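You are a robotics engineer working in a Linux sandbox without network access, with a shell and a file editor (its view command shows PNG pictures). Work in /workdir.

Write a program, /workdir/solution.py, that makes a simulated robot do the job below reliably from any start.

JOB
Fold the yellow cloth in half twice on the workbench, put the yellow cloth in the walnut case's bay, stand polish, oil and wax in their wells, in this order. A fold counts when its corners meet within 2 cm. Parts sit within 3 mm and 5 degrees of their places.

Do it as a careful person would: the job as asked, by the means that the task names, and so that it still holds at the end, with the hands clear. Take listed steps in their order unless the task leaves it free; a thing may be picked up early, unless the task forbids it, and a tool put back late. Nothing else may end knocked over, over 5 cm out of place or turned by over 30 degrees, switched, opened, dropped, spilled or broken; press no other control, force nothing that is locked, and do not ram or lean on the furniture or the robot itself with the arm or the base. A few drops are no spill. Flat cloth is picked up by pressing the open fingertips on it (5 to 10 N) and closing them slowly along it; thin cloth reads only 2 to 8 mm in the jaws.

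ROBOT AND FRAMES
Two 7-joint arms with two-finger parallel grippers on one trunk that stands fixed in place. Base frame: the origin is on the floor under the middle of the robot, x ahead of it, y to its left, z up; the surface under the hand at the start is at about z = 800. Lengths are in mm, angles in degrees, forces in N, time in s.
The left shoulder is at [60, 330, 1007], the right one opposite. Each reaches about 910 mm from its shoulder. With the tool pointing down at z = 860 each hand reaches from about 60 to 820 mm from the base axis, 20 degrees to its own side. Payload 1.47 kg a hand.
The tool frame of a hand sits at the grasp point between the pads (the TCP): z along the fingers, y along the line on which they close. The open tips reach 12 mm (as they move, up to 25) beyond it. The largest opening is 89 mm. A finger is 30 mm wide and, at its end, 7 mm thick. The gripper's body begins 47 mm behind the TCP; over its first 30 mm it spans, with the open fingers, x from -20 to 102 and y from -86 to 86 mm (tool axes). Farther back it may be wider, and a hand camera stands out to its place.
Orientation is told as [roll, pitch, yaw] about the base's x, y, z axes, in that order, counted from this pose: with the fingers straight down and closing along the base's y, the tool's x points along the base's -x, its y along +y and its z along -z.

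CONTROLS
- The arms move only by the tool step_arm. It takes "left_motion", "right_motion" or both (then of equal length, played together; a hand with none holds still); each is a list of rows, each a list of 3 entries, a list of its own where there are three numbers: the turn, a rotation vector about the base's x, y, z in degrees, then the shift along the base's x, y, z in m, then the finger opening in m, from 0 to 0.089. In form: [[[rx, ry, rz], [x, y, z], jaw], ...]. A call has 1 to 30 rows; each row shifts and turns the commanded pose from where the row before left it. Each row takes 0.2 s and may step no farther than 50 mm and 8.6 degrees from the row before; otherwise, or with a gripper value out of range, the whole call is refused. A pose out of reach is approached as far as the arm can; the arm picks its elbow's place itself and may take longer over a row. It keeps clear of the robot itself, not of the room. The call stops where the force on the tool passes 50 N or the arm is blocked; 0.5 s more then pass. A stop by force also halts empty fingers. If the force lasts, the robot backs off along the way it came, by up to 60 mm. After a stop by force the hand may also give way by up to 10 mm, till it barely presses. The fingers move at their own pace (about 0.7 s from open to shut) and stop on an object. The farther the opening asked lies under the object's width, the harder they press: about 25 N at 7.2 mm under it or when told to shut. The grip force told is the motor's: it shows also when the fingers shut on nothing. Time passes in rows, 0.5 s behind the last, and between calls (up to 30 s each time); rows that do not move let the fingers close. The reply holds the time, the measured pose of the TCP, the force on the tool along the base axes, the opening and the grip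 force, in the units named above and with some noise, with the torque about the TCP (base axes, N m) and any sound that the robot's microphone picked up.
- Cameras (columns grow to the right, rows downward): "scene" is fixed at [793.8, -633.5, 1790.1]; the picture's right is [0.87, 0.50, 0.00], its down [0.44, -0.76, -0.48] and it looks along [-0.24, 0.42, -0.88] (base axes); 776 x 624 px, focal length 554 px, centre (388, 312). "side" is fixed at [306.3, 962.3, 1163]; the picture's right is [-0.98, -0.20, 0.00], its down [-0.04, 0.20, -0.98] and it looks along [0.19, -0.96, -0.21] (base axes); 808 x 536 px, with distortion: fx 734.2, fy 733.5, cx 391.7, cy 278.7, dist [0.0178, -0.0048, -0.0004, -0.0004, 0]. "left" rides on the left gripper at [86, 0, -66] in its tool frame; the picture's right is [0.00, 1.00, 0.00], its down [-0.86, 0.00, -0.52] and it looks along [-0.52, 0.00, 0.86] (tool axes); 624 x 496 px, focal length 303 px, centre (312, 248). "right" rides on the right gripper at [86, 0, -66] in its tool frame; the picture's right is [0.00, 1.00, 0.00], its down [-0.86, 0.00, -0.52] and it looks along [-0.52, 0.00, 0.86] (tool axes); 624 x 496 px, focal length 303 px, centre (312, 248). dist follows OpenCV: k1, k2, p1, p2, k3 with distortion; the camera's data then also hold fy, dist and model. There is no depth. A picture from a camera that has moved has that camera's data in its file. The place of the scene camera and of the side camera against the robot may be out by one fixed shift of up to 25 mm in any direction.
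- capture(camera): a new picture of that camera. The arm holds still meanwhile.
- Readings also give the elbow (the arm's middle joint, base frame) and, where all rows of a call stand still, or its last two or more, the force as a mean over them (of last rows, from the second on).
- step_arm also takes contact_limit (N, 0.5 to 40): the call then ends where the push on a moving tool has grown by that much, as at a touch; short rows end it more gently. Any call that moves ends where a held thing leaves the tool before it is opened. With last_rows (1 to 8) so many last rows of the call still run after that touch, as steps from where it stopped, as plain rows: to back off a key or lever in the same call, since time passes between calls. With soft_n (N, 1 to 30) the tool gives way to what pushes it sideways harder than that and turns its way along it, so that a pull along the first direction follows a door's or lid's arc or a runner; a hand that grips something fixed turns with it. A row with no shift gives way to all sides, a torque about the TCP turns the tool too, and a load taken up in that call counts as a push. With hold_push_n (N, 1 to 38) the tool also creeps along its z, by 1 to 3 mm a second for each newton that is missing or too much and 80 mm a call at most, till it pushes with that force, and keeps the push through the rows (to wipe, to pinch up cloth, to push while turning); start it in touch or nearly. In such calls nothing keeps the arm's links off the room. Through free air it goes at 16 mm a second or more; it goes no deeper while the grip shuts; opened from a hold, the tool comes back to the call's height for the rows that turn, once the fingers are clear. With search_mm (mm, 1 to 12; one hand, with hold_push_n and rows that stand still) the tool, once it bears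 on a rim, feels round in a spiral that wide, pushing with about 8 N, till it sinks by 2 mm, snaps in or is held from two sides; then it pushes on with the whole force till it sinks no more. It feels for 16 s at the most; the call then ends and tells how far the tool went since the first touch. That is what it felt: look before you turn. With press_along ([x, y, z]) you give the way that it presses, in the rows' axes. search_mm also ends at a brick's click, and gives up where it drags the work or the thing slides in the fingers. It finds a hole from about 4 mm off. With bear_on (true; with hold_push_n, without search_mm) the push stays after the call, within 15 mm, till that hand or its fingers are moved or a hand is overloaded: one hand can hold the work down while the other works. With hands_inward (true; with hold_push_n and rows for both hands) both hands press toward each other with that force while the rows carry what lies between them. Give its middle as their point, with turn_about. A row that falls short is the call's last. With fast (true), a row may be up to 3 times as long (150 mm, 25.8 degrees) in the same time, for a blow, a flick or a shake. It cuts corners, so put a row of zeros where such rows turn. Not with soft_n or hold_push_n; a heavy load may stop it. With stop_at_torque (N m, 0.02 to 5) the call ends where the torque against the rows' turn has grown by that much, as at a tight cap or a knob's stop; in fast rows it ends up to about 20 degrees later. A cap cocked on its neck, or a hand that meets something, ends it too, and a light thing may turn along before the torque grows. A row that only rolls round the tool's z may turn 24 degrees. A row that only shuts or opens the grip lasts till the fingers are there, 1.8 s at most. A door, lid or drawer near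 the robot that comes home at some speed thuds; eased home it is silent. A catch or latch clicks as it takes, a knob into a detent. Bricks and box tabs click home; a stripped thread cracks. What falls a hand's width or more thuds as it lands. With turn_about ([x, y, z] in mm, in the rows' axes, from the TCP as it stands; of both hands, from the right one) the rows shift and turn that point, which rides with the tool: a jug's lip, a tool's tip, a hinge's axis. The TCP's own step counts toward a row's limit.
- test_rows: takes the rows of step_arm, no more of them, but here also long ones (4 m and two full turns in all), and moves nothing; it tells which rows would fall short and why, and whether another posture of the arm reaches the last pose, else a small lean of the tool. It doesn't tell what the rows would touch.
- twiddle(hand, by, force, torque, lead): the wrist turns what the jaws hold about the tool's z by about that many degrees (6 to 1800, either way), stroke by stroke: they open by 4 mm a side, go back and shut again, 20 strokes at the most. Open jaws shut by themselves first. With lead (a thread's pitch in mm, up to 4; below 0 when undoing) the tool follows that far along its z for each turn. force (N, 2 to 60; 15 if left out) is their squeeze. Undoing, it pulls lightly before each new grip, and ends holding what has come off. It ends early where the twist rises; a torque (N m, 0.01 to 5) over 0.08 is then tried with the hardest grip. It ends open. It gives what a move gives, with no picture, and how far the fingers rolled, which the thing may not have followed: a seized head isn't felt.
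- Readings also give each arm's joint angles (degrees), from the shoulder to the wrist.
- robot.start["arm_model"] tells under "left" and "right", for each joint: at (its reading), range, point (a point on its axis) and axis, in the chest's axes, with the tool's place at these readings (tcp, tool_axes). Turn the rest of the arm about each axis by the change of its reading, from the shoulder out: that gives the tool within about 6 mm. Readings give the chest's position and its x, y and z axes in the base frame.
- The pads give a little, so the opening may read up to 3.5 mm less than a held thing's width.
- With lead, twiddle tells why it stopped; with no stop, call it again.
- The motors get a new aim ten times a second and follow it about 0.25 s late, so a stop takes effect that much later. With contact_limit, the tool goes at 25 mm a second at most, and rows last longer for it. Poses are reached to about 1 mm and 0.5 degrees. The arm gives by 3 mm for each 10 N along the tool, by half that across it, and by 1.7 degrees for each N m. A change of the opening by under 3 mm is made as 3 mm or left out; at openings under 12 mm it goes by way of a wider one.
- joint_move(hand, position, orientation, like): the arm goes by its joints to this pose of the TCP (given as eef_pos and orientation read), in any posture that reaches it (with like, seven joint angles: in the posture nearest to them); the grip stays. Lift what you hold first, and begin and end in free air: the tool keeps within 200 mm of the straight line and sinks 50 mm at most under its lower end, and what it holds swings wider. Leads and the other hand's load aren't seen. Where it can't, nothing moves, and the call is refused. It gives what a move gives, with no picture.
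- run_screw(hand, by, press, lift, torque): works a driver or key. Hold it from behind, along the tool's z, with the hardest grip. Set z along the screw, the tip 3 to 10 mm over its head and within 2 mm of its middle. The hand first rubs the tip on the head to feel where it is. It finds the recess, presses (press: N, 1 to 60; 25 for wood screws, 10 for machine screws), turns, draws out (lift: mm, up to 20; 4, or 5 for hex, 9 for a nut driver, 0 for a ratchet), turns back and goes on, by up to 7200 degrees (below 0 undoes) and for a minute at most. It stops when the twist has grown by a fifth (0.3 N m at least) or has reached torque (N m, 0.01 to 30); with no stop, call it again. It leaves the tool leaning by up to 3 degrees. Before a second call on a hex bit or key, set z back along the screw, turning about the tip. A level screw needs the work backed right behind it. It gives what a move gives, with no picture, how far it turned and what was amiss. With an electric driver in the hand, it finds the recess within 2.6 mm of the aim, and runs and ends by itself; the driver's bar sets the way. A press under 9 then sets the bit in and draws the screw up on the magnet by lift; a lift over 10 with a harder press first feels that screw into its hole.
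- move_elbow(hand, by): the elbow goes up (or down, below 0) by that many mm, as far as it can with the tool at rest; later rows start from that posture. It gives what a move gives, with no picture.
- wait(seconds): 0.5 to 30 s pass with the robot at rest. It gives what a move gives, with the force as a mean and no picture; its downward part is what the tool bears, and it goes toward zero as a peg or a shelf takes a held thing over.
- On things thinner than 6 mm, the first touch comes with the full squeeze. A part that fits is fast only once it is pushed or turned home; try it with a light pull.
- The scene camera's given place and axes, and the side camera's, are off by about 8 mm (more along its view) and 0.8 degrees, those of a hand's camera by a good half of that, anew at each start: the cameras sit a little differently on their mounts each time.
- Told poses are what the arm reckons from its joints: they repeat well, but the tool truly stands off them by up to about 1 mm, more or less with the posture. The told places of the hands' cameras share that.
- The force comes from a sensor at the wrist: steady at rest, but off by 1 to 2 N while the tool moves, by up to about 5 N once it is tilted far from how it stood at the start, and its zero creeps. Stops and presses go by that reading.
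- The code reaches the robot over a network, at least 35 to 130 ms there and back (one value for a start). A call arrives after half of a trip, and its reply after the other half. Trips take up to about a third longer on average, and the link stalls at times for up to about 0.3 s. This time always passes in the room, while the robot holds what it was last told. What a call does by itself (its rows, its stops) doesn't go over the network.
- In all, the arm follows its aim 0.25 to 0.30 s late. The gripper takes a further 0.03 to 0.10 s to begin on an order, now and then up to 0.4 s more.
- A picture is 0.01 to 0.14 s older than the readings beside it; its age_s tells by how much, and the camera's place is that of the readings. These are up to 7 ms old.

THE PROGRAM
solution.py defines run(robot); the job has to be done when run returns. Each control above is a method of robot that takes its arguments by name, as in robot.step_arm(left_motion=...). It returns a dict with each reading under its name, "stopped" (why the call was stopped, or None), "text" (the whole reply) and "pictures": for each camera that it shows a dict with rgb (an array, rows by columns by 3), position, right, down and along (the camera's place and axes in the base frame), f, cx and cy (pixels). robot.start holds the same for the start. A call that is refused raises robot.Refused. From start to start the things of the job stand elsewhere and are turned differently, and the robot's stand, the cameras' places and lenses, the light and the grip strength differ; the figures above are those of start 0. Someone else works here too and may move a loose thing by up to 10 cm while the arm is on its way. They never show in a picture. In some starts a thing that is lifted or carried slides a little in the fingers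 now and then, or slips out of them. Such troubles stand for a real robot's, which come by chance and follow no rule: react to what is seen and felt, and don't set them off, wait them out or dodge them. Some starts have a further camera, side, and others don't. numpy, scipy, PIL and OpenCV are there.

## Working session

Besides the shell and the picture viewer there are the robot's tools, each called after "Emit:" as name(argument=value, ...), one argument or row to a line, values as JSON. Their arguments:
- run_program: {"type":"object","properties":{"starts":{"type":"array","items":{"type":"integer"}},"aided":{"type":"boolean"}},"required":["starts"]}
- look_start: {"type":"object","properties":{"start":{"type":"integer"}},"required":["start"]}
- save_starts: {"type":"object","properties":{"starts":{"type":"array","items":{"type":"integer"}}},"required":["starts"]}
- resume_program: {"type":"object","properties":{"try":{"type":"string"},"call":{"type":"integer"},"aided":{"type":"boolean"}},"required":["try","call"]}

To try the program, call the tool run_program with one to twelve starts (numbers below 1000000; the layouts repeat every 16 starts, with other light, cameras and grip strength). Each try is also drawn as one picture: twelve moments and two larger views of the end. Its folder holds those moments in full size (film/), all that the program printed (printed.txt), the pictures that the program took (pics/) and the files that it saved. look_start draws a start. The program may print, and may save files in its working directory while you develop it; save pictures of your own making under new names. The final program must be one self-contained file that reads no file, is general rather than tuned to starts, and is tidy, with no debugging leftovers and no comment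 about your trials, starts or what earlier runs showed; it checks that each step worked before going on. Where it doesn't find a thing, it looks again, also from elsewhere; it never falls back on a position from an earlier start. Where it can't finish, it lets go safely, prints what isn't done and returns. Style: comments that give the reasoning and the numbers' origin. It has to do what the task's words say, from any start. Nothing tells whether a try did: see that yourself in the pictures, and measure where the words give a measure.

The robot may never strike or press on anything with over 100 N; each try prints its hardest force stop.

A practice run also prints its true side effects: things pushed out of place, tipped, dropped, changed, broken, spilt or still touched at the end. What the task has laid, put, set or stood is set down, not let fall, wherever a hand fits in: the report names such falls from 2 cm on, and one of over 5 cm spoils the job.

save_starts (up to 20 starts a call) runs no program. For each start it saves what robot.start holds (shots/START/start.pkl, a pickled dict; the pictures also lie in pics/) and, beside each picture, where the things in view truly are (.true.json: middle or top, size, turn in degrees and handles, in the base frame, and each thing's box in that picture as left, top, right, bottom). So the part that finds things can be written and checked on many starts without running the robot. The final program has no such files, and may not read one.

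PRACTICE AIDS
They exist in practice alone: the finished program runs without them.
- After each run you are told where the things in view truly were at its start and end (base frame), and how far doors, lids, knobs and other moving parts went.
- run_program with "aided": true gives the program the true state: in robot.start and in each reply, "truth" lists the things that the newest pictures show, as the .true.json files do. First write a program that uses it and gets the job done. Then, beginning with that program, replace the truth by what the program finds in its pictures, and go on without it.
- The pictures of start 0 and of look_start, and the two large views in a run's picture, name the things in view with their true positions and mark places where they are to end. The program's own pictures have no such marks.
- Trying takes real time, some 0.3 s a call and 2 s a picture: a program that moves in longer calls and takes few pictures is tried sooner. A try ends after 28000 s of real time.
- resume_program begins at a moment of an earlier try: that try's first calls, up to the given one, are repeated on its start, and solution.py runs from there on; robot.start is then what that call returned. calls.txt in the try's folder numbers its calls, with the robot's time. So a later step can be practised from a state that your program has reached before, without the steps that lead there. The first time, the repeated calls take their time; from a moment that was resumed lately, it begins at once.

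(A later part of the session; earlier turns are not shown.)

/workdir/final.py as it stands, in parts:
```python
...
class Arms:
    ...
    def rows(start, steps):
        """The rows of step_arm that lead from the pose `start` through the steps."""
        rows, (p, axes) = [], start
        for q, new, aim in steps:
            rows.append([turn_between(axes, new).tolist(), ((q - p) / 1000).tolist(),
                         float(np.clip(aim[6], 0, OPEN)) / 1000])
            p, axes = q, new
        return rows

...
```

Emit:
run_program(
  starts=[252,253,254,255,256,258,259,261,263,265,266,267],
  aided=false,
)

```text
start 252: the program ran to its end; ended at 333 s after 163 calls; force stops 0; side effects: none; picture: runs/065_start252/film.png
truly, at the start (base frame, mm): yellow cloth middle [585.0, 186.0, 826.0], its own corners [[636.0, 189.0, 801.0], [589.0, 273.0, 801.0], [632.0, 197.0, 840.0], [557.0, 75.0, 805.0]], 20% lying open; workbench top [460.0, -130.0, 802.0], turned -90.0 degrees; walnut case's bay top [570.0, -317.0, 812.0], turned -91.0 degrees; walnut case middle [570.0, -357.0, 818.0], turned -91.0 degrees; guitar polish bottle middle [641.0, -553.0, 854.0], turned -87.0 degrees; fretboard oil bottle middle [566.0, -552.0, 846.0], turned -84.0 degrees; fret wax tin middle [491.0, -551.0, 822.0], turned -91.0 degrees
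truly, at the end (base frame, mm): yellow cloth middle [563.0, -310.0, 815.0], its own corners [[495.0, -238.0, 823.0], [496.0, -236.0, 815.0], [497.0, -235.0, 814.0], [502.0, -236.0, 812.0]], 25% lying open; workbench top [460.0, -130.0, 802.0], turned -90.0 degrees; walnut case's bay top [570.0, -317.0, 812.0], turned -91.0 degrees; walnut case middle [570.0, -357.0, 818.0], turned -91.0 degrees; guitar polish bottle middle [636.0, -457.0, 862.0], turned -87.0 degrees; fretboard oil bottle middle [578.0, -456.0, 854.0], turned -83.0 degrees; fret wax tin middle [507.0, -455.0, 830.0], turned -151.0 degrees; cardboard sheet middle [632.0, -278.0, 802.0], turned -90.0 degrees; steel threaded insert middle [717.0, -409.0, 810.0], turned -71.0 degrees; vise jaw middle [208.0, 480.0, 858.0], slid to 80.0 (shut 0.0, open 90.0); long hex key middle [717.0, -545.0, 814.0], turned -13.0 degrees; brass threaded insert middle [748.0, -324.0, 810.0], turned -71.0 degrees; vise handle middle [121.0, 480.0, 840.0], turned to 7200.0 degrees (shut 0.0, open 8100.0); left bench drawer middle [422.0, 100.0, 678.0], slid to 0.0 (shut 0.0, open 340.0); right bench drawer middle [421.0, -480.0, 678.0], slid to 0.0 (shut 0.0, open 340.0)
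truly, parts that move: vise jaw slides from 0 (shut) to 90 (open) mm: 80 at the start, 80 to 80 on the way, 80 at the end; vise handle turns from 0 (shut) to 8100 (open) degrees: 7200 at the start, 7200 to 7200 on the way, 7200 at the end; left bench drawer slides from 0 (shut) to 340 (open) mm: 0 at the start, 0 to 0 on the way, 0 at the end; right bench drawer slides from 0 (shut) to 340 (open) mm: 0 at the start, 0 to 0 on the way, 0 at the end; drill press table slides from 0 (shut) to 40 (open) mm: 0 at the start, 0 to 0 on the way, 0 at the end; drill chuck turns from 0 (shut) to 360 (open) degrees: -0.2 at the start, -0.2 to -0.2 on the way, -0.2 at the end
20 s: Done: find the case.
271 s: In the bay the cloth's layers are seen 5 mm apart.
271 s: Done: fold the cloth twice and put it in the bay.
292 s: Done: stand the polish in its well.
311 s: Done: stand the oil in its well.
333 s: Done: stand the wax in its well.

start 253: the program ran to its end; ended at 742 s after 328 calls; force stops 0; side effects: none; picture: runs/065_start253/film.png
truly, at the start (base frame, mm): yellow cloth middle [637.0, 355.0, 818.0], its own corners [[681.0, 365.0, 801.0], [627.0, 442.0, 801.0], [701.0, 376.0, 816.0], [593.0, 258.0, 805.0]], 19% lying open; workbench top [510.0, 20.0, 802.0], turned -90.0 degrees; walnut case's bay top [615.0, -166.0, 812.0], turned -93.0 degrees; walnut case middle [613.0, -206.0, 818.0], turned -93.0 degrees; guitar polish bottle middle [675.0, -405.0, 854.0], turned -90.0 degrees; fretboard oil bottle middle [600.0, -400.0, 846.0], turned -87.0 degrees; fret wax tin middle [525.0, -396.0, 822.0], turned -93.0 degrees; drill chuck middle [700.0, -750.0, 1132.0], turned to -0.2 degrees (shut 0.0, open 360.0); plywood board middle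 [678.0, -751.0, 977.0], turned -90.0 degrees; drill quill middle [700.0, -750.0, 1240.0], slid to 48.6 (shut 0.0, open 60.0); grip mat middle [685.0, -765.0, 972.0], its own corners [[552.0, -560.0, 972.0], [552.0, -961.0, 972.0], [760.0, -973.0, 972.0], [850.0, -560.0, 972.0]], 100% lying open; drill press table middle [695.0, -756.0, 954.0], slid to 0.0 (shut 0.0, open 40.0)
truly, at the end (base frame, mm): yellow cloth middle [381.0, -10.0, 805.0], its own corners [[303.0, 54.0, 801.0], [306.0, 52.0, 802.0], [314.0, 51.0, 801.0], [304.0, 45.0, 801.0]], 24% lying open; workbench top [510.0, 20.0, 802.0], turned -90.0 degrees; walnut case's bay top [615.0, -166.0, 812.0], turned -93.0 degrees; walnut case middle [613.0, -206.0, 818.0], turned -93.0 degrees; guitar polish bottle middle [675.0, -405.0, 854.0], turned -90.0 degrees; fretboard oil bottle middle [600.0, -400.0, 846.0], turned -87.0 degrees; fret wax tin middle [525.0, -396.0, 822.0], turned -93.0 degrees; vise jaw middle [258.0, 630.0, 858.0], slid to 80.0 (shut 0.0, open 90.0); vise handle middle [171.0, 630.0, 840.0], turned to 7200.0 degrees (shut 0.0, open 8100.0)
truly, parts that move: drill chuck turns from 0 (shut) to 360 (open) degrees: -0.2 at the start, -0.2 to -0.2 on the way, -0.2 at the end; drill quill slides from 0 (shut) to 60 (open) mm: 48.6 at the start, 48.6 to 48.6 on the way, 48.6 at the end; drill press table slides from 0 (shut) to 40 (open) mm: 0 at the start, 0 to 0 on the way, 0 at the end; left bench drawer slides from 0 (shut) to 340 (open) mm: 0 at the start, 0 to 0 on the way, 0 at the end; right bench drawer slides from 0 (shut) to 340 (open) mm: 0 at the start, 0 to 0 on the way, 0 at the end; vise jaw slides from 0 (shut) to 90 (open) mm: 80 at the start, 80 to 80 on the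 way, 80 at the end; vise handle turns from 0 (shut) to 8100 (open) degrees: 7200 at the start, 7200 to 7200 on the way, 7200 at the end
18 s: Done: find the case.
739 s: The twice folded cloth is askew; spreading it again.
739 s: Stopped, because the cloth could not be spread and folded neatly in time. Not done: fold the cloth twice and put it in the bay; stand the polish in its well; stand the oil in its well; stand the wax in its well.

start 254: the program ran to its end; ended at 359 s after 162 calls; force stops 0; side effects: none; picture: runs/065_start254/film.png
truly, at the start (base frame, mm): yellow cloth middle [618.0, 313.0, 825.0], its own corners [[671.0, 320.0, 801.0], [614.0, 402.0, 801.0], [674.0, 351.0, 827.0], [574.0, 215.0, 806.0]], 19% lying open; workbench top [510.0, 20.0, 802.0], turned -90.0 degrees; walnut case's bay top [604.0, -192.0, 812.0], turned -93.0 degrees; walnut case middle [602.0, -232.0, 818.0], turned -93.0 degrees; guitar polish bottle middle [666.0, -430.0, 854.0], turned -89.0 degrees; fretboard oil bottle middle [592.0, -427.0, 846.0], turned -86.0 degrees; fret wax tin middle [517.0, -424.0, 822.0], turned -93.0 degrees
truly, at the end (base frame, mm): yellow cloth middle [599.0, -186.0, 815.0], its own corners [[531.0, -111.0, 815.0], [535.0, -114.0, 818.0], [539.0, -112.0, 812.0], [533.0, -114.0, 814.0]], 25% lying open; workbench top [510.0, 20.0, 802.0], turned -90.0 degrees; walnut case's bay top [604.0, -192.0, 812.0], turned -93.0 degrees; walnut case middle [603.0, -232.0, 818.0], turned -93.0 degrees; guitar polish bottle middle [667.0, -335.0, 862.0], turned -85.0 degrees; fretboard oil bottle middle [609.0, -332.0, 854.0], turned -86.0 degrees; fret wax tin middle [538.0, -329.0, 830.0], turned -153.0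 degrees; cardboard sheet middle [667.0, -155.0, 802.0], turned -92.0 degrees; steel threaded insert middle [748.0, -289.0, 810.0], turned -73.0 degrees; long hex key middle [743.0, -425.0, 814.0], turned -15.0 degrees; brass threaded insert middle [782.0, -206.0, 810.0], turned -73.0 degrees; right bench drawer middle [471.0, -330.0, 678.0], slid to 0.0 (shut 0.0, open 340.0); left bench drawer middle [472.0, 250.0, 678.0], slid to 0.0 (shut 0.0, open 340.0)
truly, parts that move: left bench drawer slides from 0 (shut) to 340 (open) mm: 0 at the start, 0 to 0 on the way, 0 at the end; right bench drawer slides from 0 (shut) to 340 (open) mm: 0 at the start, 0 to 0 on the way, 0 at the end; vise jaw slides from 0 (shut) to 90 (open) mm: 80 at the start, 80 to 80 on the way, 80 at the end; vise handle turns from 0 (shut) to 8100 (open) degrees: 7200 at the start, 7200 to 7200 on the way, 7200 at the end; drill press table slides from 0 (shut) to 40 (open) mm: 0 at the start, 0 to 0 on the way, 0 at the end; drill chuck turns from 0 (shut) to 360 (open) degrees: -0.2 at the start, -0.2 to -0.2 on the way, -0.2 at the end
19 s: Done: find the case.
289 s: In the bay the cloth's layers are seen 4 mm apart.
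289 s: Done: fold the cloth twice and put it in the bay.
314 s: Done: stand the polish in its well.
336 s: Done: stand the oil in its well.
358 s: Done: stand the wax in its well.

start 255: the program ran to its end; ended at 727 s after 301 calls; force stops 0; side effects: none; picture: runs/065_start255/film.png
truly, at the start (base frame, mm): yellow cloth middle [593.0, 286.0, 818.0], its own corners [[627.0, 301.0, 801.0], [558.0, 373.0, 801.0], [647.0, 325.0, 804.0], [567.0, 175.0, 808.0]], 20% lying open; workbench top [460.0, -30.0, 802.0], turned -90.0 degrees; walnut case's bay top [558.0, -211.0, 812.0], turned -92.0 degrees; walnut case middle [557.0, -251.0, 818.0], turned -92.0 degrees; guitar polish bottle middle [625.0, -448.0, 854.0], turned -88.0 degrees; fretboard oil bottle middle [550.0, -446.0, 846.0], turned -85.0 degrees; fret wax tin middle [475.0, -444.0, 822.0], turned -92.0 degrees; drill chuck middle [650.0, -800.0, 1132.0], turned to -0.2 degrees (shut 0.0, open 360.0); cardboard sheet middle [620.0, -173.0, 802.0], turned -91.0 degrees; drill quill middle [650.0, -800.0, 1240.0], slid to 48.6 (shut 0.0, open 60.0); black neck bolt middle [739.0, 84.0, 840.0], turned -100.0 degrees; plywood board middle [628.0, -801.0, 977.0], turned -91.0 degrees; grip mat middle [635.0, -815.0, 972.0], its own corners [[502.0, -610.0, 972.0], [502.0, -1011.0, 972.0], [710.0, -1024.0, 972.0], [800.0, -610.0, 972.0]], 100% lying open; mahogany trial block middle [739.0, 84.0, 818.0], turned -100.0 degrees; drill press table middle [645.0, -806.0, 954.0], slid to 0.0 (shut 0.0, open 40.0)
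truly, at the end (base frame, mm): yellow cloth middle [417.0, 110.0, 803.0], its own corners [[562.0, 252.0, 809.0], [563.0, -36.0, 805.0], [268.0, -35.0, 801.0], [276.0, 256.0, 805.0]], 100% lying open; workbench top [460.0, -30.0, 802.0], turned -90.0 degrees; walnut case's bay top [559.0, -212.0, 812.0], turned -92.0 degrees; walnut case middle [558.0, -252.0, 818.0], turned -92.0 degrees; guitar polish bottle middle [626.0, -449.0, 854.0], turned -88.0 degrees; fretboard oil bottle middle [551.0, -446.0, 846.0], turned -85.0 degrees; fret wax tin middle [476.0, -444.0, 822.0], turned -92.0 degrees; vise jaw middle [208.0, 580.0, 858.0], slid to 80.0 (shut 0.0, open 90.0); vise handle middle [121.0, 580.0, 840.0], turned to 7200.0 degrees (shut 0.0, open 8100.0); cardboard sheet middle [621.0, -173.0, 802.0], turned -91.0 degrees
truly, parts that move: drill chuck turns from 0 (shut) to 360 (open) degrees: -0.2 at the start, -0.2 to -0.2 on the way, -0.2 at the end; drill quill slides from 0 (shut) to 60 (open) mm: 48.6 at the start, 48.6 to 48.6 on the way, 48.6 at the end; drill press table slides from 0 (shut) to 40 (open) mm: 0 at the start, 0 to 0 on the way, 0 at the end; vise jaw slides from 0 (shut) to 90 (open) mm: 80 at the start, 80 to 80 on the way, 80 at the end; vise handle turns from 0 (shut) to 8100 (open) degrees: 7200 at the start, 7200 to 7200 on the way, 7200 at the end
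19 s: Done: find the case.
355 s: The first fold is askew; spreading the cloth again.
468 s: The first fold is askew; spreading the cloth again.
726 s: Stopped, because the cloth could not be spread and folded neatly in time. Not done: fold the cloth twice and put it in the bay; stand the polish in its well; stand the oil in its well; stand the wax in its well.

start 256: the program ran to its end; ended at 738 s after 314 calls; force stops 0; side effects: none; picture: runs/065_start256/film.png
truly, at the start (base frame, mm): yellow cloth middle [577.0, 200.0, 822.0], its own corners [[623.0, 234.0, 801.0], [542.0, 296.0, 801.0], [626.0, 258.0, 815.0], [552.0, 113.0, 805.0]], 21% lying open; workbench top [460.0, -80.0, 802.0], turned -90.0 degrees; walnut case's bay top [559.0, -274.0, 812.0], turned -92.0 degrees; walnut case middle [558.0, -314.0, 818.0], turned -92.0 degrees; guitar polish bottle middle [623.0, -512.0, 854.0], turned -89.0 degrees; fretboard oil bottle middle [548.0, -509.0, 846.0], turned -86.0 degrees; fret wax tin middle [473.0, -506.0, 822.0], turned -92.0 degrees; cardboard sheet middle [622.0, -236.0, 802.0], turned -92.0 degrees; black neck bolt middle [743.0, 19.0, 840.0], turned -100.0 degrees; steel threaded insert middle [704.0, -370.0, 810.0], turned -72.0 degrees; right bench drawer middle [422.0, -430.0, 678.0], slid to 0.0 (shut 0.0, open 340.0); mahogany trial block middle [743.0, 19.0, 818.0], turned -100.0 degrees; long hex key middle [699.0, -505.0, 814.0], turned -14.0 degrees; brass threaded insert middle [737.0, -286.0, 810.0], turned -72.0 degrees
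truly, at the end (base frame, mm): yellow cloth middle [410.0, 37.0, 803.0], its own corners [[556.0, 185.0, 806.0], [272.0, 173.0, 802.0], [263.0, -111.0, 802.0], [552.0, -100.0, 817.0]], 98% lying open; workbench top [460.0, -80.0, 802.0], turned -90.0 degrees; walnut case's bay top [560.0, -274.0, 812.0], turned -92.0 degrees; walnut case middle [558.0, -314.0, 818.0], turned -92.0 degrees; guitar polish bottle middle [624.0, -512.0, 854.0], turned -89.0 degrees; fretboard oil bottle middle [549.0, -509.0, 846.0], turned -86.0 degrees; fret wax tin middle [474.0, -506.0, 822.0], turned -92.0 degrees; cardboard sheet middle [622.0, -237.0, 802.0], turned -92.0 degrees; black neck bolt middle [745.0, 19.0, 840.0], turned -100.0 degrees; mahogany trial block middle [745.0, 19.0, 818.0], turned -100.0 degrees; pencil middle [763.0, -152.0, 808.0], turned -84.0 degrees; sanding block middle [770.0, 270.0, 815.0], turned -10.0 degrees; brass threaded insert middle [738.0, -286.0, 810.0], turned -72.0 degrees; left bench drawer middle [422.0, 150.0, 678.0], slid to 0.0 (shut 0.0, open 340.0); steel threaded insert middle [704.0, -370.0, 810.0], turned -72.0 degrees; walnut trial block middle [885.0, -160.0, 814.0], turned -84.0 degrees
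truly, parts that move: right bench drawer slides from 0 (shut) to 340 (open) mm: 0 at the start, 0 to 0 on the way, 0 at the end; left bench drawer slides from 0 (shut) to 340 (open) mm: 0 at the start, 0 to 0 on the way, 0 at the end; vise jaw slides from 0 (shut) to 90 (open) mm: 80 at the start, 80 to 80 on the way, 80 at the end; vise handle turns from 0 (shut) to 8100 (open) degrees: 7200 at the start, 7200 to 7200 on the way, 7200 at the end
19 s: Done: find the case.
203 s: The twice folded cloth is askew; spreading it again.
467 s: The twice folded cloth is askew; spreading it again.
736 s: Stopped, because the cloth could not be spread and folded neatly in time. Not done: fold the cloth twice and put it in the bay; stand the polish in its well; stand the oil in its well; stand the wax in its well.

start 258: the program ran to its end; ended at 736 s after 318 calls; force stops 0; side effects: none; picture: runs/065_start258/film.png
truly, at the start (base frame, mm): yellow cloth middle [652.0, 329.0, 820.0], its own corners [[688.0, 338.0, 801.0], [626.0, 420.0, 801.0], [705.0, 352.0, 801.0], [667.0, 214.0, 805.0]], 21% lying open; workbench top [510.0, 20.0, 802.0], turned -90.0 degrees; walnut case's bay top [622.0, -185.0, 812.0], turned -91.0 degrees; walnut case middle [621.0, -225.0, 818.0], turned -91.0 degrees; guitar polish bottle middle [691.0, -420.0, 854.0], turned -87.0 degrees; fretboard oil bottle middle [616.0, -419.0, 846.0], turned -84.0 degrees; fret wax tin middle [541.0, -418.0, 822.0], turned -91.0 degrees; drill chuck middle [700.0, -750.0, 1132.0], turned to -0.2 degrees (shut 0.0, open 360.0); plywood board middle [678.0, -751.0, 977.0], turned -91.0 degrees; grip mat middle [685.0, -765.0, 972.0], its own corners [[552.0, -560.0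, 972.0], [552.0, -961.0, 972.0], [760.0, -974.0, 972.0], [850.0, -560.0, 972.0]], 100% lying open; left bench drawer middle [472.0, 250.0, 678.0], slid to 0.0 (shut 0.0, open 340.0); drill quill middle [700.0, -750.0, 1240.0], slid to 48.6 (shut 0.0, open 60.0); drill press table middle [695.0, -757.0, 954.0], slid to 0.0 (shut 0.0, open 40.0)
truly, at the end (base frame, mm): yellow cloth middle [377.0, 142.0, 804.0], its own corners [[327.0, -58.0, 811.0], [456.0, 159.0, 809.0], [378.0, 341.0, 801.0], [512.0, 96.0, 818.0]], 53% lying open; workbench top [510.0, 20.0, 802.0], turned -90.0 degrees; walnut case's bay top [622.0, -185.0, 812.0], turned -91.0 degrees; walnut case middle [622.0, -225.0, 818.0], turned -91.0 degrees; guitar polish bottle middle [692.0, -421.0, 854.0], turned -87.0 degrees; fretboard oil bottle middle [617.0, -420.0, 846.0], turned -84.0 degrees; fret wax tin middle [542.0, -419.0, 822.0], turned -91.0 degrees; black neck bolt middle [800.0, 112.0, 840.0], turned -99.0 degrees; mahogany trial block middle [800.0, 112.0, 818.0], turned -99.0 degrees; vise jaw middle [258.0, 630.0, 858.0], slid to 80.0 (shut 0.0, open 90.0); cardboard sheet middle [684.0, -146.0, 802.0], turned -90.0 degrees; vise handle middle [171.0, 630.0, 840.0], turned to 7200.0 degrees (shut 0.0, open 8100.0); pencil middle [822.0, -58.0, 808.0], turned -83.0 degrees
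truly, parts that move: drill chuck turns from 0 (shut) to 360 (open) degrees: -0.2 at the start, -0.2 to -0.2 on the way, -0.2 at the end; left bench drawer slides from 0 (shut) to 340 (open) mm: 0 at the start, 0 to 0 on the way, 0 at the end; drill quill slides from 0 (shut) to 60 (open) mm: 48.6 at the start, 48.6 to 48.6 on the way, 48.6 at the end; drill press table slides from 0 (shut) to 40 (open) mm: 0 at the start, 0 to 0 on the way, 0 at the end; vise jaw slides from 0 (shut) to 90 (open) mm: 80 at the start, 80 to 80 on the way, 80 at the end; vise handle turns from 0 (shut) to 8100 (open) degrees: 7200 at the start, 7200 to 7200 on the way, 7200 at the end
19 s: Done: find the case.
262 s: In the bay the cloth's layers are seen 75 mm apart.
293 s: The twice folded cloth is askew; spreading it again.
472 s: The twice folded cloth is askew; spreading it again.
734 s: Stopped, because the cloth could not be spread and folded neatly in time. Not done: fold the cloth twice and put it in the bay; stand the polish in its well; stand the oil in its well; stand the wax in its well.

start 259: the program ran to its end; ended at 726 s after 318 calls; force stops 0; side effects: none; picture: runs/065_start259/film.png
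truly, at the start (base frame, mm): yellow cloth middle [605.0, 319.0, 820.0], its own corners [[644.0, 340.0, 801.0], [573.0, 413.0, 801.0], [623.0, 360.0, 827.0], [622.0, 197.0, 804.0]], 23% lying open; workbench top [460.0, 20.0, 802.0], turned -90.0 degrees; walnut case's bay top [579.0, -184.0, 812.0], turned -90.0 degrees; walnut case middle [579.0, -224.0, 818.0], turned -90.0 degrees; guitar polish bottle middle [653.0, -419.0, 854.0], turned -86.0 degrees; fretboard oil bottle middle [578.0, -420.0, 846.0], turned -83.0 degrees; fret wax tin middle [503.0, -420.0, 822.0], turned -90.0 degrees; drill chuck middle [650.0, -750.0, 1132.0], turned to -0.2 degrees (shut 0.0, open 360.0); plywood board middle [628.0, -751.0, 977.0], turned -91.0 degrees; drill quill middle [650.0, -750.0, 1240.0], slid to 48.6 (shut 0.0, open 60.0); grip mat middle [635.0, -765.0, 972.0], its own corners [[502.0, -560.0, 972.0], [502.0, -961.0, 972.0], [710.0, -974.0, 972.0], [800.0, -560.0, 972.0]], 100% lying open; drill press table middle [645.0, -756.0, 954.0], slid to 0.0 (shut 0.0, open 40.0)
truly, at the end (base frame, mm): yellow cloth middle [410.0, 139.0, 803.0], its own corners [[552.0, -9.0, 804.0], [561.0, 281.0, 801.0], [268.0, 286.0, 801.0], [265.0, -1.0, 809.0]], 98% lying open; workbench top [460.0, 20.0, 802.0], turned -90.0 degrees; walnut case's bay top [580.0, -185.0, 812.0], turned -90.0 degrees; walnut case middle [580.0, -225.0, 818.0], turned -90.0 degrees; guitar polish bottle middle [654.0, -419.0, 854.0], turned -86.0 degrees; fretboard oil bottle middle [579.0, -420.0, 846.0], turned -83.0 degrees; fret wax tin middle [504.0, -420.0, 822.0], turned -90.0 degrees; left bench drawer middle [422.0, 250.0, 678.0], slid to 0.0 (shut 0.0, open 340.0); vise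 jaw middle [208.0, 630.0, 858.0], slid to 80.0 (shut 0.0, open 90.0); vise handle middle [121.0, 630.0, 840.0], turned to 7200.0 degrees (shut 0.0, open 8100.0)
truly, parts that move: drill chuck turns from 0 (shut) to 360 (open) degrees: -0.2 at the start, -0.2 to -0.2 on the way, -0.2 at the end; drill quill slides from 0 (shut) to 60 (open) mm: 48.6 at the start, 48.6 to 48.6 on the way, 48.6 at the end; drill press table slides from 0 (shut) to 40 (open) mm: 0 at the start, 0 to 0 on the way, 0 at the end; left bench drawer slides from 0 (shut) to 340 (open) mm: 0 at the start, 0 to 0 on the way, 0 at the end; vise jaw slides from 0 (shut) to 90 (open) mm: 80 at the start, 80 to 80 on the way, 80 at the end; vise handle turns from 0 (shut) to 8100 (open) degrees: 7200 at the start, 7200 to 7200 on the way, 7200 at the end
19 s: Done: find the case.
263 s: The twice folded cloth is askew; spreading it again.
519 s: The twice folded cloth is askew; spreading it again.
725 s: Stopped, because the cloth could not be spread and folded neatly in time. Not done: fold the cloth twice and put it in the bay; stand the polish in its well; stand the oil in its well; stand the wax in its well.

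start 261: the program ran to its end; ended at 403 s after 193 calls; force stops 0; side effects: none; picture: runs/065_start261/film.png
truly, at the start (base frame, mm): yellow cloth middle [668.0, 200.0, 817.0], its own corners [[698.0, 209.0, 801.0], [650.0, 285.0, 801.0], [712.0, 264.0, 805.0], [630.0, 133.0, 811.0]], 22% lying open; workbench top [510.0, -130.0, 802.0], turned -90.0 degrees; walnut case's bay top [622.0, -310.0, 812.0], turned -91.0 degrees; walnut case middle [621.0, -350.0, 818.0], turned -91.0 degrees; guitar polish bottle middle [693.0, -546.0, 854.0], turned -87.0 degrees; fretboard oil bottle middle [618.0, -545.0, 846.0], turned -84.0 degrees; fret wax tin middle [543.0, -544.0, 822.0], turned -91.0 degrees; black neck bolt middle [797.0, -12.0, 840.0], turned -99.0 degrees; left bench drawer middle [472.0, 100.0, 678.0], slid to 0.0 (shut 0.0, open 340.0); mahogany trial block middle [797.0, -12.0, 818.0], turned -99.0 degrees
truly, at the end (base frame, mm): yellow cloth middle [616.0, -297.0, 814.0], its own corners [[549.0, -223.0, 814.0], [554.0, -224.0, 812.0], [548.0, -225.0, 816.0], [547.0, -227.0, 815.0]], 26% lying open; workbench top [510.0, -130.0, 802.0], turned -90.0 degrees; walnut case's bay top [622.0, -308.0, 812.0], turned -90.0 degrees; walnut case middle [622.0, -348.0, 818.0], turned -90.0 degrees; guitar polish bottle middle [690.0, -448.0, 862.0], turned -86.0 degrees; fretboard oil bottle middle [632.0, -447.0, 854.0], turned -84.0 degrees; fret wax tin middle [561.0, -447.0, 830.0], turned 148.0 degrees; cardboard sheet middle [683.0, -271.0, 802.0], turned -90.0 degrees; steel threaded insert middle [769.0, -401.0, 810.0], turned -71.0 degrees; vise jaw middle [258.0, 480.0, 858.0], slid to 80.0 (shut 0.0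, open 90.0); long hex key middle [769.0, -537.0, 814.0], turned -13.0 degrees; brass threaded insert middle [800.0, -317.0, 810.0], turned -71.0 degrees; vise handle middle [171.0, 480.0, 840.0], turned to 7200.0 degrees (shut 0.0, open 8100.0)
truly, parts that move: left bench drawer slides from 0 (shut) to 340 (open) mm: 0 at the start, 0 to 0 on the way, 0 at the end; vise jaw slides from 0 (shut) to 90 (open) mm: 80 at the start, 80 to 80 on the way, 80 at the end; vise handle turns from 0 (shut) to 8100 (open) degrees: 7200 at the start, 7200 to 7200 on the way, 7200 at the end; drill press table slides from 0 (shut) to 40 (open) mm: 0 at the start, 0 to 0 on the way, 0 at the end
19 s: Done: find the case.
262 s: In the bay the cloth's layers are seen 7 mm apart.
262 s: Done: fold the cloth twice and put it in the bay.
335 s: Done: stand the polish in its well.
357 s: Done: stand the oil in its well.
403 s: Done: stand the wax in its well.

start 263: the program ran to its end; ended at 316 s after 161 calls; force stops 1, the hardest at 50 N; side effects: none; picture: runs/065_start263/film.png
truly, at the start (base frame, mm): yellow cloth middle [602.0, 224.0, 819.0], its own corners [[644.0, 247.0, 801.0], [580.0, 339.0, 801.0], [634.0, 304.0, 816.0], [589.0, 79.0, 804.0]], 26% lying open; workbench top [510.0, -80.0, 802.0], turned -90.0 degrees; walnut case's bay top [617.0, -268.0, 812.0], turned -91.0 degrees; walnut case middle [617.0, -308.0, 818.0], turned -91.0 degrees; guitar polish bottle middle [687.0, -504.0, 854.0], turned -87.0 degrees; fretboard oil bottle middle [612.0, -503.0, 846.0], turned -84.0 degrees; fret wax tin middle [537.0, -502.0, 822.0], turned -91.0 degrees
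truly, at the end (base frame, mm): yellow cloth middle [610.0, -264.0, 815.0], its own corners [[540.0, -193.0, 820.0], [540.0, -195.0, 817.0], [540.0, -195.0, 816.0], [547.0, -194.0, 812.0]], 26% lying open; workbench top [510.0, -80.0, 802.0], turned -90.0 degrees; walnut case's bay top [618.0, -268.0, 812.0], turned -91.0 degrees; walnut case middle [617.0, -308.0, 818.0], turned -91.0 degrees; guitar polish bottle middle [684.0, -409.0, 862.0], turned -87.0 degrees; fretboard oil bottle middle [627.0, -408.0, 854.0], turned -84.0 degrees; fret wax tin middle [556.0, -407.0, 830.0], turned -151.0 degrees; cardboard sheet middle [679.0, -229.0, 802.0], turned -90.0 degrees; steel threaded insert middle [764.0, -360.0, 810.0], turned -71.0 degrees; long hex key middle [763.0, -496.0, 814.0], turned -13.0 degrees; brass threaded insert middle [795.0, -275.0, 810.0], turned -71.0 degrees; vise jaw middle [258.0, 530.0, 858.0], slid to 80.0 (shut 0.0, open 90.0); vise handle middle [171.0, 530.0, 840.0], turned to 7200.0 degrees (shut 0.0, open 8100.0)
truly, parts that move: vise jaw slides from 0 (shut) to 90 (open) mm: 80 at the start, 80 to 80 on the way, 80 at the end; left bench drawer slides from 0 (shut) to 340 (open) mm: 0 at the start, 0 to 0 on the way, 0 at the end; vise handle turns from 0 (shut) to 8100 (open) degrees: 7200 at the start, 7200 to 7200 on the way, 7200 at the end; right bench drawer slides from 0 (shut) to 340 (open) mm: 0 at the start, 0 to 0 on the way, 0 at the end; drill press table slides from 0 (shut) to 40 (open) mm: 0 at the start, 0 to 0 on the way, 0 at the end; drill chuck turns from 0 (shut) to 360 (open) degrees: -0.2 at the start, -0.2 to -0.2 on the way, -0.2 at the end
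18 s: Done: find the case.
202 s: In the bay the cloth's layers are seen 4 mm apart.
202 s: Done: fold the cloth twice and put it in the bay.
275 s: Done: stand the polish in its well.
295 s: Done: stand the oil in its well.
316 s: Done: stand the wax in its well.

start 265: the program ran to its end; ended at 728 s after 310 calls; force stops 0; side effects: none; picture: runs/065_start265/film.png
truly, at the start (base frame, mm): yellow cloth middle [680.0, 196.0, 823.0], its own corners [[731.0, 216.0, 801.0], [656.0, 312.0, 801.0], [735.0, 246.0, 824.0], [640.0, 72.0, 805.0]], 21% lying open; workbench top [560.0, -130.0, 802.0], turned -90.0 degrees; walnut case's bay top [659.0, -322.0, 812.0], turned -92.0 degrees; walnut case middle [657.0, -362.0, 818.0], turned -92.0 degrees; guitar polish bottle middle [724.0, -559.0, 854.0], turned -88.0 degrees; fretboard oil bottle middle [649.0, -557.0, 846.0], turned -85.0 degrees; fret wax tin middle [574.0, -555.0, 822.0], turned -92.0 degrees; left bench drawer middle [522.0, 100.0, 678.0], slid to 0.0 (shut 0.0, open 340.0)
truly, at the end (base frame, mm): yellow cloth middle [527.0, 20.0, 805.0], its own corners [[650.0, -143.0, 804.0], [366.0, -93.0, 806.0], [425.0, 191.0, 801.0], [565.0, 124.0, 810.0]], 82% lying open; workbench top [560.0, -130.0, 802.0], turned -90.0 degrees; walnut case's bay top [659.0, -322.0, 812.0], turned -92.0 degrees; walnut case middle [658.0, -362.0, 818.0], turned -92.0 degrees; guitar polish bottle middle [725.0, -559.0, 854.0], turned -88.0 degrees; fretboard oil bottle middle [650.0, -557.0, 846.0], turned -85.0 degrees; fret wax tin middle [575.0, -555.0, 822.0], turned -92.0 degrees; cardboard sheet middle [722.0, -284.0, 802.0], turned -91.0 degrees; black neck bolt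 middle [842.0, -28.0, 840.0], turned -100.0 degrees; mahogany trial block middle [842.0, -28.0, 818.0], turned -100.0 degrees; pencil middle [862.0, -199.0, 808.0], turned -84.0 degrees; sanding block middle [870.0, 220.0, 815.0], turned -10.0 degrees; brass threaded insert middle [837.0, -333.0, 810.0], turned -72.0 degrees; steel threaded insert middle [804.0, -417.0, 810.0], turned -72.0 degrees; walnut trial block middle [985.0, -210.0, 814.0], turned -84.0 degrees; neck ferrule middle [1000.0, -108.0, 806.0], turned -90.0 degrees
truly, parts that move: left bench drawer slides from 0 (shut) to 340 (open) mm: 0 at the start, 0 to 0 on the way, 0 at the end; vise jaw slides from 0 (shut) to 90 (open) mm: 80 at the start, 80 to 80 on the way, 80 at the end; vise handle turns from 0 (shut) to 8100 (open) degrees: 7200 at the start, 7200 to 7200 on the way, 7200 at the end
18 s: Done: find the case.
528 s: The first fold is askew; spreading the cloth again.
634 s: The twice folded cloth is askew; spreading it again.
726 s: Stopped, because the cloth could not be spread and folded neatly in time. Not done: fold the cloth twice and put it in the bay; stand the polish in its well; stand the oil in its well; stand the wax in its well.

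start 266: the program ran to its end; ended at 742 s after 330 calls; force stops 0; side effects: none; picture: runs/065_start266/film.png
truly, at the start (base frame, mm): yellow cloth middle [561.0, 266.0, 823.0], its own corners [[610.0, 275.0, 801.0], [569.0, 387.0, 801.0], [623.0, 303.0, 808.0], [513.0, 222.0, 801.0]], 22% lying open; workbench top [460.0, -30.0, 802.0], turned -90.0 degrees; walnut case's bay top [572.0, -240.0, 812.0], turned -90.0 degrees; walnut case middle [572.0, -280.0, 818.0], turned -90.0 degrees; guitar polish bottle middle [645.0, -475.0, 854.0], turned -87.0 degrees; fretboard oil bottle middle [570.0, -475.0, 846.0], turned -84.0 degrees; fret wax tin middle [495.0, -475.0, 822.0], turned -90.0 degrees; plywood board middle [628.0, -801.0, 977.0], turned -91.0 degrees; grip mat middle [635.0, -815.0, 972.0], its own corners [[502.0, -610.0, 972.0], [502.0, -1011.0, 972.0], [710.0, -1024.0, 972.0], [800.0, -610.0, 972.0]], 100% lying open; drill chuck middle [650.0, -800.0, 1132.0], turned to -0.2 degrees (shut 0.0, open 360.0); drill press table middle [645.0, -806.0, 954.0], slid to 0.0 (shut 0.0, open 40.0); black neck bolt middle [747.0, 59.0, 840.0], turned -98.0 degrees; drill quill middle [650.0, -800.0, 1240.0], slid to 48.6 (shut 0.0, open 60.0); mahogany trial block middle [747.0, 59.0, 818.0], turned -98.0 degrees
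truly, at the end (base frame, mm): yellow cloth middle [383.0, 104.0, 807.0], its own corners [[394.0, 117.0, 801.0], [421.0, 289.0, 801.0], [331.0, 133.0, 801.0], [353.0, -92.0, 808.0]], 71% lying open; workbench top [460.0, -30.0, 802.0], turned -90.0 degrees; walnut case's bay top [573.0, -240.0, 812.0], turned -90.0 degrees; walnut case middle [573.0, -280.0, 818.0], turned -90.0 degrees; guitar polish bottle middle [645.0, -475.0, 854.0], turned -87.0 degrees; fretboard oil bottle middle [570.0, -475.0, 846.0], turned -84.0 degrees; fret wax tin middle [495.0, -474.0, 822.0], turned -90.0 degrees; vise jaw middle [208.0, 580.0, 858.0], slid to 80.0 (shut 0.0, open 90.0); sanding block middle [770.0, 320.0, 815.0], turned -10.0 degrees; black neck bolt middle [747.0, 59.0, 840.0], turned -98.0 degrees
truly, parts that move: drill chuck turns from 0 (shut) to 360 (open) degrees: -0.2 at the start, -0.2 to -0.2 on the way, -0.2 at the end; drill press table slides from 0 (shut) to 40 (open) mm: 0 at the start, 0 to 0 on the way, 0 at the end; drill quill slides from 0 (shut) to 60 (open) mm: 48.6 at the start, 48.6 to 48.6 on the way, 48.6 at the end; vise jaw slides from 0 (shut) to 90 (open) mm: 80 at the start, 80 to 80 on the way, 80 at the end; vise handle turns from 0 (shut) to 8100 (open) degrees: 7200 at the start, 7200 to 7200 on the way, 7200 at the end
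18 s: Done: find the case.
422 s: The twice folded cloth is askew; spreading it again.
708 s: The twice folded cloth is askew; spreading it again.
740 s: Stopped, because the cloth could not be spread and folded neatly in time. Not done: fold the cloth twice and put it in the bay; stand the polish in its well; stand the oil in its well; stand the wax in its well.

start 267: the program ran to its end; ended at 759 s after 334 calls; force stops 0; side effects: none; picture: runs/065_start267/film.png
truly, at the start (base frame, mm): yellow cloth middle [626.0, 340.0, 820.0], its own corners [[664.0, 367.0, 801.0], [594.0, 449.0, 811.0], [676.0, 392.0, 819.0], [563.0, 245.0, 804.0]], 24% lying open; workbench top [510.0, 20.0, 802.0], turned -90.0 degrees; walnut case's bay top [627.0, -177.0, 812.0], turned -91.0 degrees; walnut case middle [626.0, -217.0, 818.0], turned -91.0 degrees; guitar polish bottle middle [694.0, -414.0, 854.0], turned -88.0 degrees; fretboard oil bottle middle [619.0, -412.0, 846.0], turned -85.0 degrees; fret wax tin middle [544.0, -410.0, 822.0], turned -91.0 degrees; cardboard sheet middle [689.0, -139.0, 802.0], turned -91.0 degrees; black neck bolt middle [807.0, 118.0, 840.0], turned -99.0 degrees; drill chuck middle [700.0, -750.0, 1132.0], turned to -0.2 degrees (shut 0.0, open 360.0); plywood board middle [678.0, -751.0, 977.0], turned -91.0 degrees; mahogany trial block middle [807.0, 118.0, 818.0], turned -99.0 degrees; grip mat middle [685.0, -765.0, 972.0], its own corners [[552.0, -560.0, 972.0], [552.0, -961.0, 972.0], [760.0, -974.0, 972.0], [850.0, -560.0, 972.0]], 100% lying open; drill quill middle [700.0, -750.0, 1240.0], slid to 48.6 (shut 0.0, open 60.0); drill press table middle [695.0, -757.0, 954.0], slid to 0.0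 (shut 0.0, open 40.0)
truly, at the end (base frame, mm): yellow cloth middle [355.0, 158.0, 808.0], its own corners [[375.0, 279.0, 816.0], [447.0, 194.0, 822.0], [330.0, -28.0, 827.0], [412.0, 123.0, 801.0]], 31% lying open; workbench top [510.0, 20.0, 802.0], turned -90.0 degrees; walnut case's bay top [627.0, -177.0, 812.0], turned -91.0 degrees; walnut case middle [626.0, -217.0, 818.0], turned -91.0 degrees; guitar polish bottle middle [694.0, -414.0, 854.0], turned -88.0 degrees; fretboard oil bottle middle [619.0, -412.0, 846.0], turned -85.0 degrees; fret wax tin middle [544.0, -410.0, 822.0], turned -91.0 degrees; vise jaw middle [258.0, 630.0, 858.0], slid to 80.0 (shut 0.0, open 90.0); vise handle middle [171.0, 630.0, 840.0], turned to 7200.0 degrees (shut 0.0, open 8100.0)
truly, parts that move: drill chuck turns from 0 (shut) to 360 (open) degrees: -0.2 at the start, -0.2 to -0.2 on the way, -0.2 at the end; drill quill slides from 0 (shut) to 60 (open) mm: 48.6 at the start, 48.6 to 48.6 on the way, 48.6 at the end; drill press table slides from 0 (shut) to 40 (open) mm: 0 at the start, 0 to 0 on the way, 0 at the end; vise jaw slides from 0 (shut) to 90 (open) mm: 80 at the start, 80 to 80 on the way, 80 at the end; vise handle turns from 0 (shut) to 8100 (open) degrees: 7200 at the start, 7200 to 7200 on the way, 7200 at the end
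18 s: Done: find the case.
356 s: In the bay the cloth's layers are seen 28 mm apart.
382 s: The twice folded cloth is askew; spreading it again.
628 s: The twice folded cloth is askew; spreading it again.
756 s: Stopped, because the cloth could not be spread and folded neatly in time. Not done: fold the cloth twice and put it in the bay; stand the polish in its well; stand the oil in its well; stand the wax in its well.
```

```bash
cd /workdir; cp final.py solution.py; grep -n "^PATIENCE" solution.py
```

```text
35:PATIENCE = 5200.0   # seconds spent on the cloth at most: some 16 rounds of spreading and folding
```

```bash
cd /workdir; cat > an18.py <<'E'
import glob,cv2,numpy as np
def tiles(d,t0,t1):
    c=[float(l.split()[1]) for l in open(d+'/calls.txt') if 'capture' in l]
    P=sorted([p for p in glob.glob(d+'/pics/*.png') if not p.split('/')[-1].startswith('000')],key=lambda p:int(p.split('/')[-1].split('_')[0]))
    out=[]
    for t,p in zip(c,P):
        if t0<=t<=t1:
            im=cv2.resize(cv2.imread(p),(312,248)); cv2.putText(im,'%s %.0fs'%(d[-3:],t),(5,20),0,0.6,(255,255,255),2); out.append(im)
    return out
T=tiles('runs/065_start263',203,276); print(len(T)); T=(T+[0*T[0]]*15)[:15]
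cv2.imwrite('v/p263.png',np.vstack([np.hstack(T[i:i+5]) for i in (0,5,10)]))
E
python3 an18.py; awk '$2>202 && $2<276' runs/065_start263/calls.txt | tr '\n' ';' | sed 's/step_arm/m/g; s/ s / /g'
```

```text
13
87 203.8 m;88 203.8 capture;89 206.7 m;90 206.8 capture;91 208.6 m;92 208.6 capture;93 212.3 m;94 214.7 m;95 216.4 m;96 216.5 capture;97 217.9 m;98 219.6 m;99 221.2 m;100 224.0 m;101 225.0 m;102 226.8 m;103 228.5 m;104 228.5 capture;105 231.4 m;106 231.4 capture;107 233.9 m;108 233.9 capture;109 237.6 m;110 239.9 m;111 241.7 m;112 241.8 capture;113 243.2 m;114 246.3 m;115 247.2 m;116 248.6 m;117 250.1 m;118 250.2 capture;119 253.0 m;120 253.1 capture;121 254.9 m;122 254.9 capture;123 259.4 m;124 260.7 m;125 262.7 m;126 262.8 capture;127 264.2 m;128 265.9 m;129 269.3 m;130 270.3 m;131 272.5 m;132 274.6 m;133 274.7 capture;
```

View /workdir/v/p263.png

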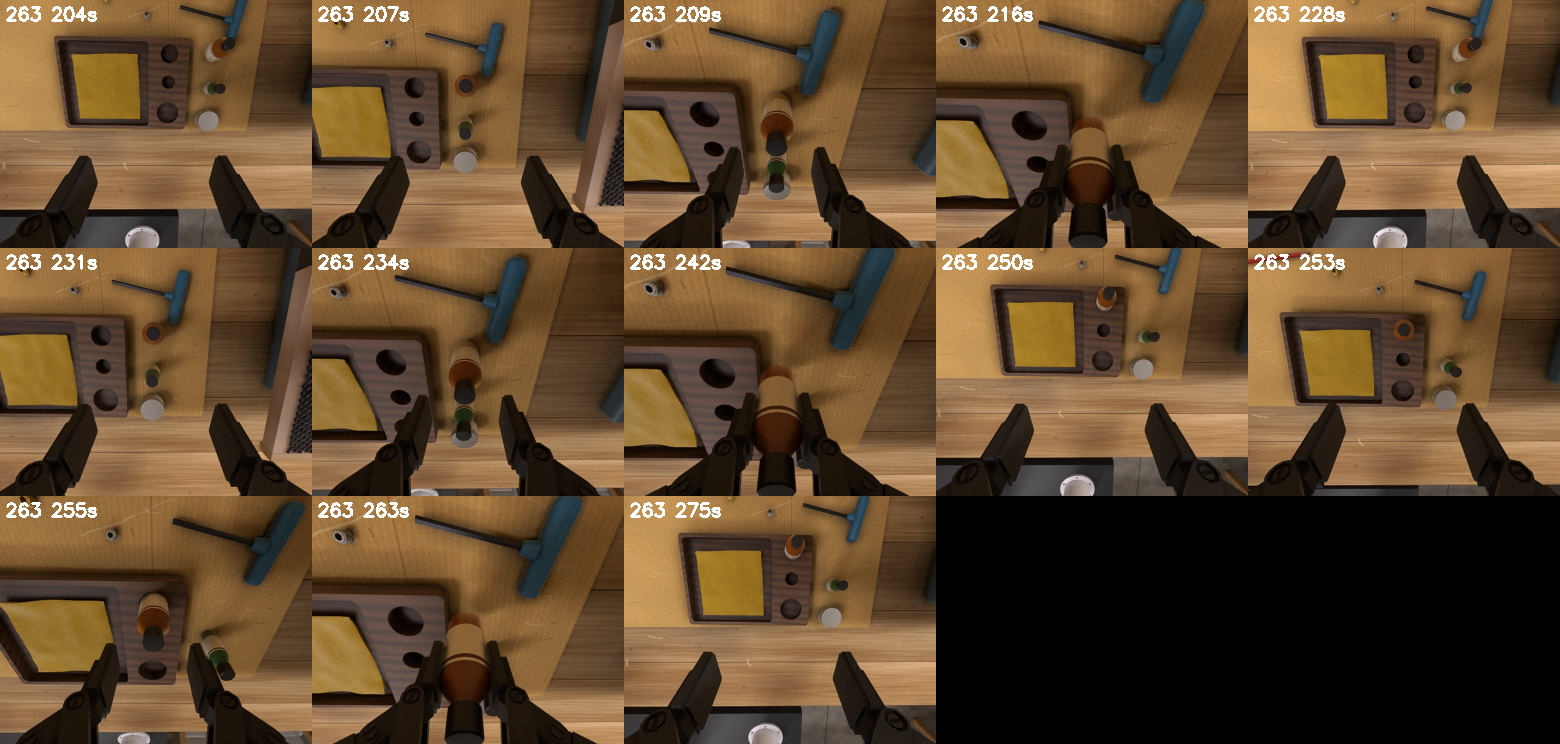

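View /workdir/runs/065_start263/film.png

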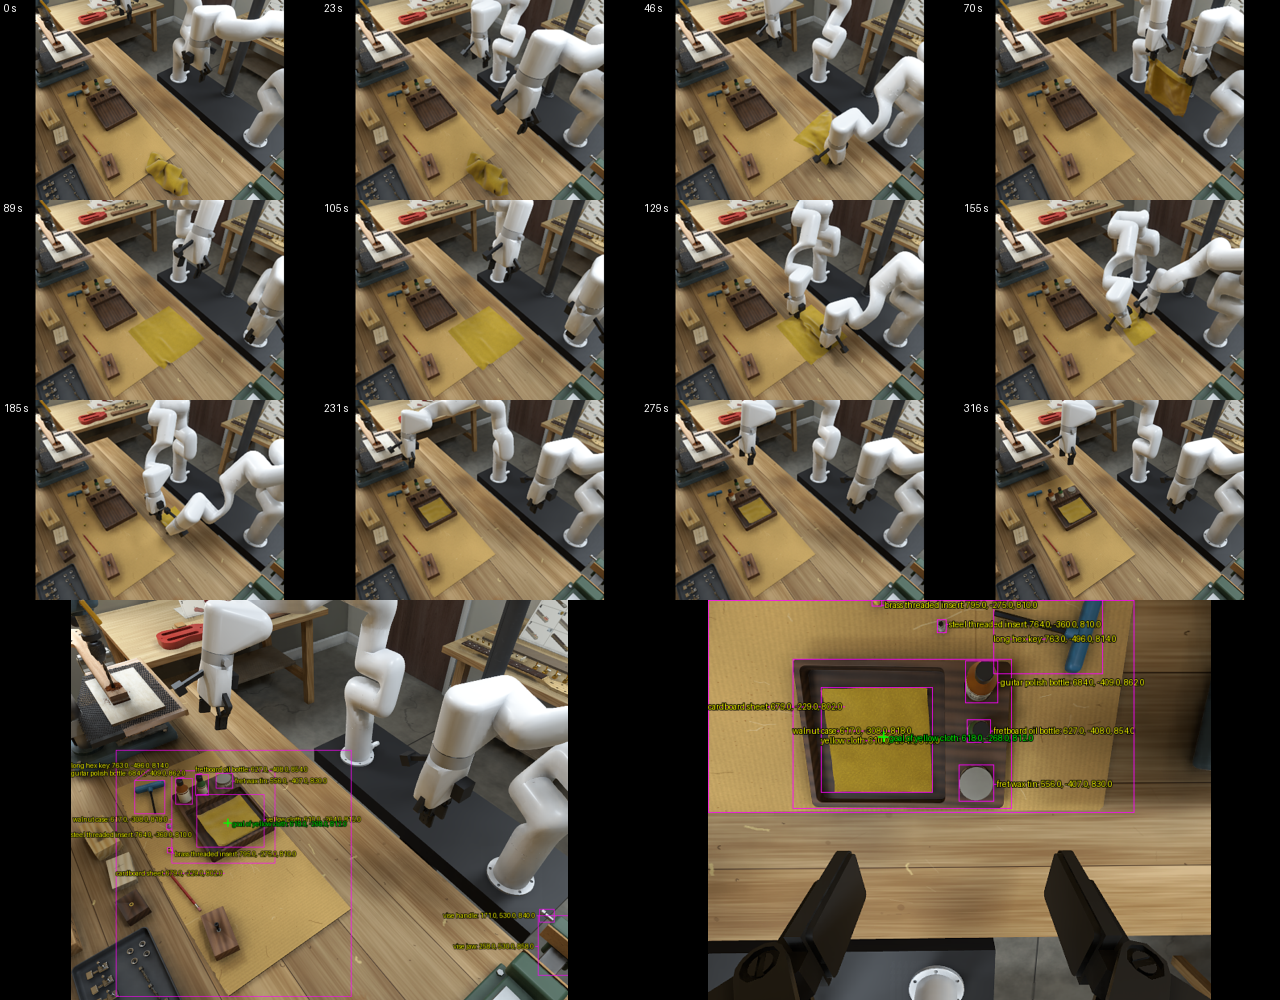

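```bash
cd /workdir; cmp final.py solution.py && diff runs/065_start263/solution.py solution.py; python3 -m py_compile solution.py && echo compiles; grep -n -i "trial\|truth\|debug\|open(\|\bstart [0-9]\|#D\|earlier run" solution.py; wc -l solution.py
```

```text
35c35
< PATIENCE = 720.0    # seconds spent on the cloth at most: some 16 rounds of spreading and folding
---
> PATIENCE = 5200.0   # seconds spent on the cloth at most: some 16 rounds of spreading and folding
compiles
1441 solution.py
```

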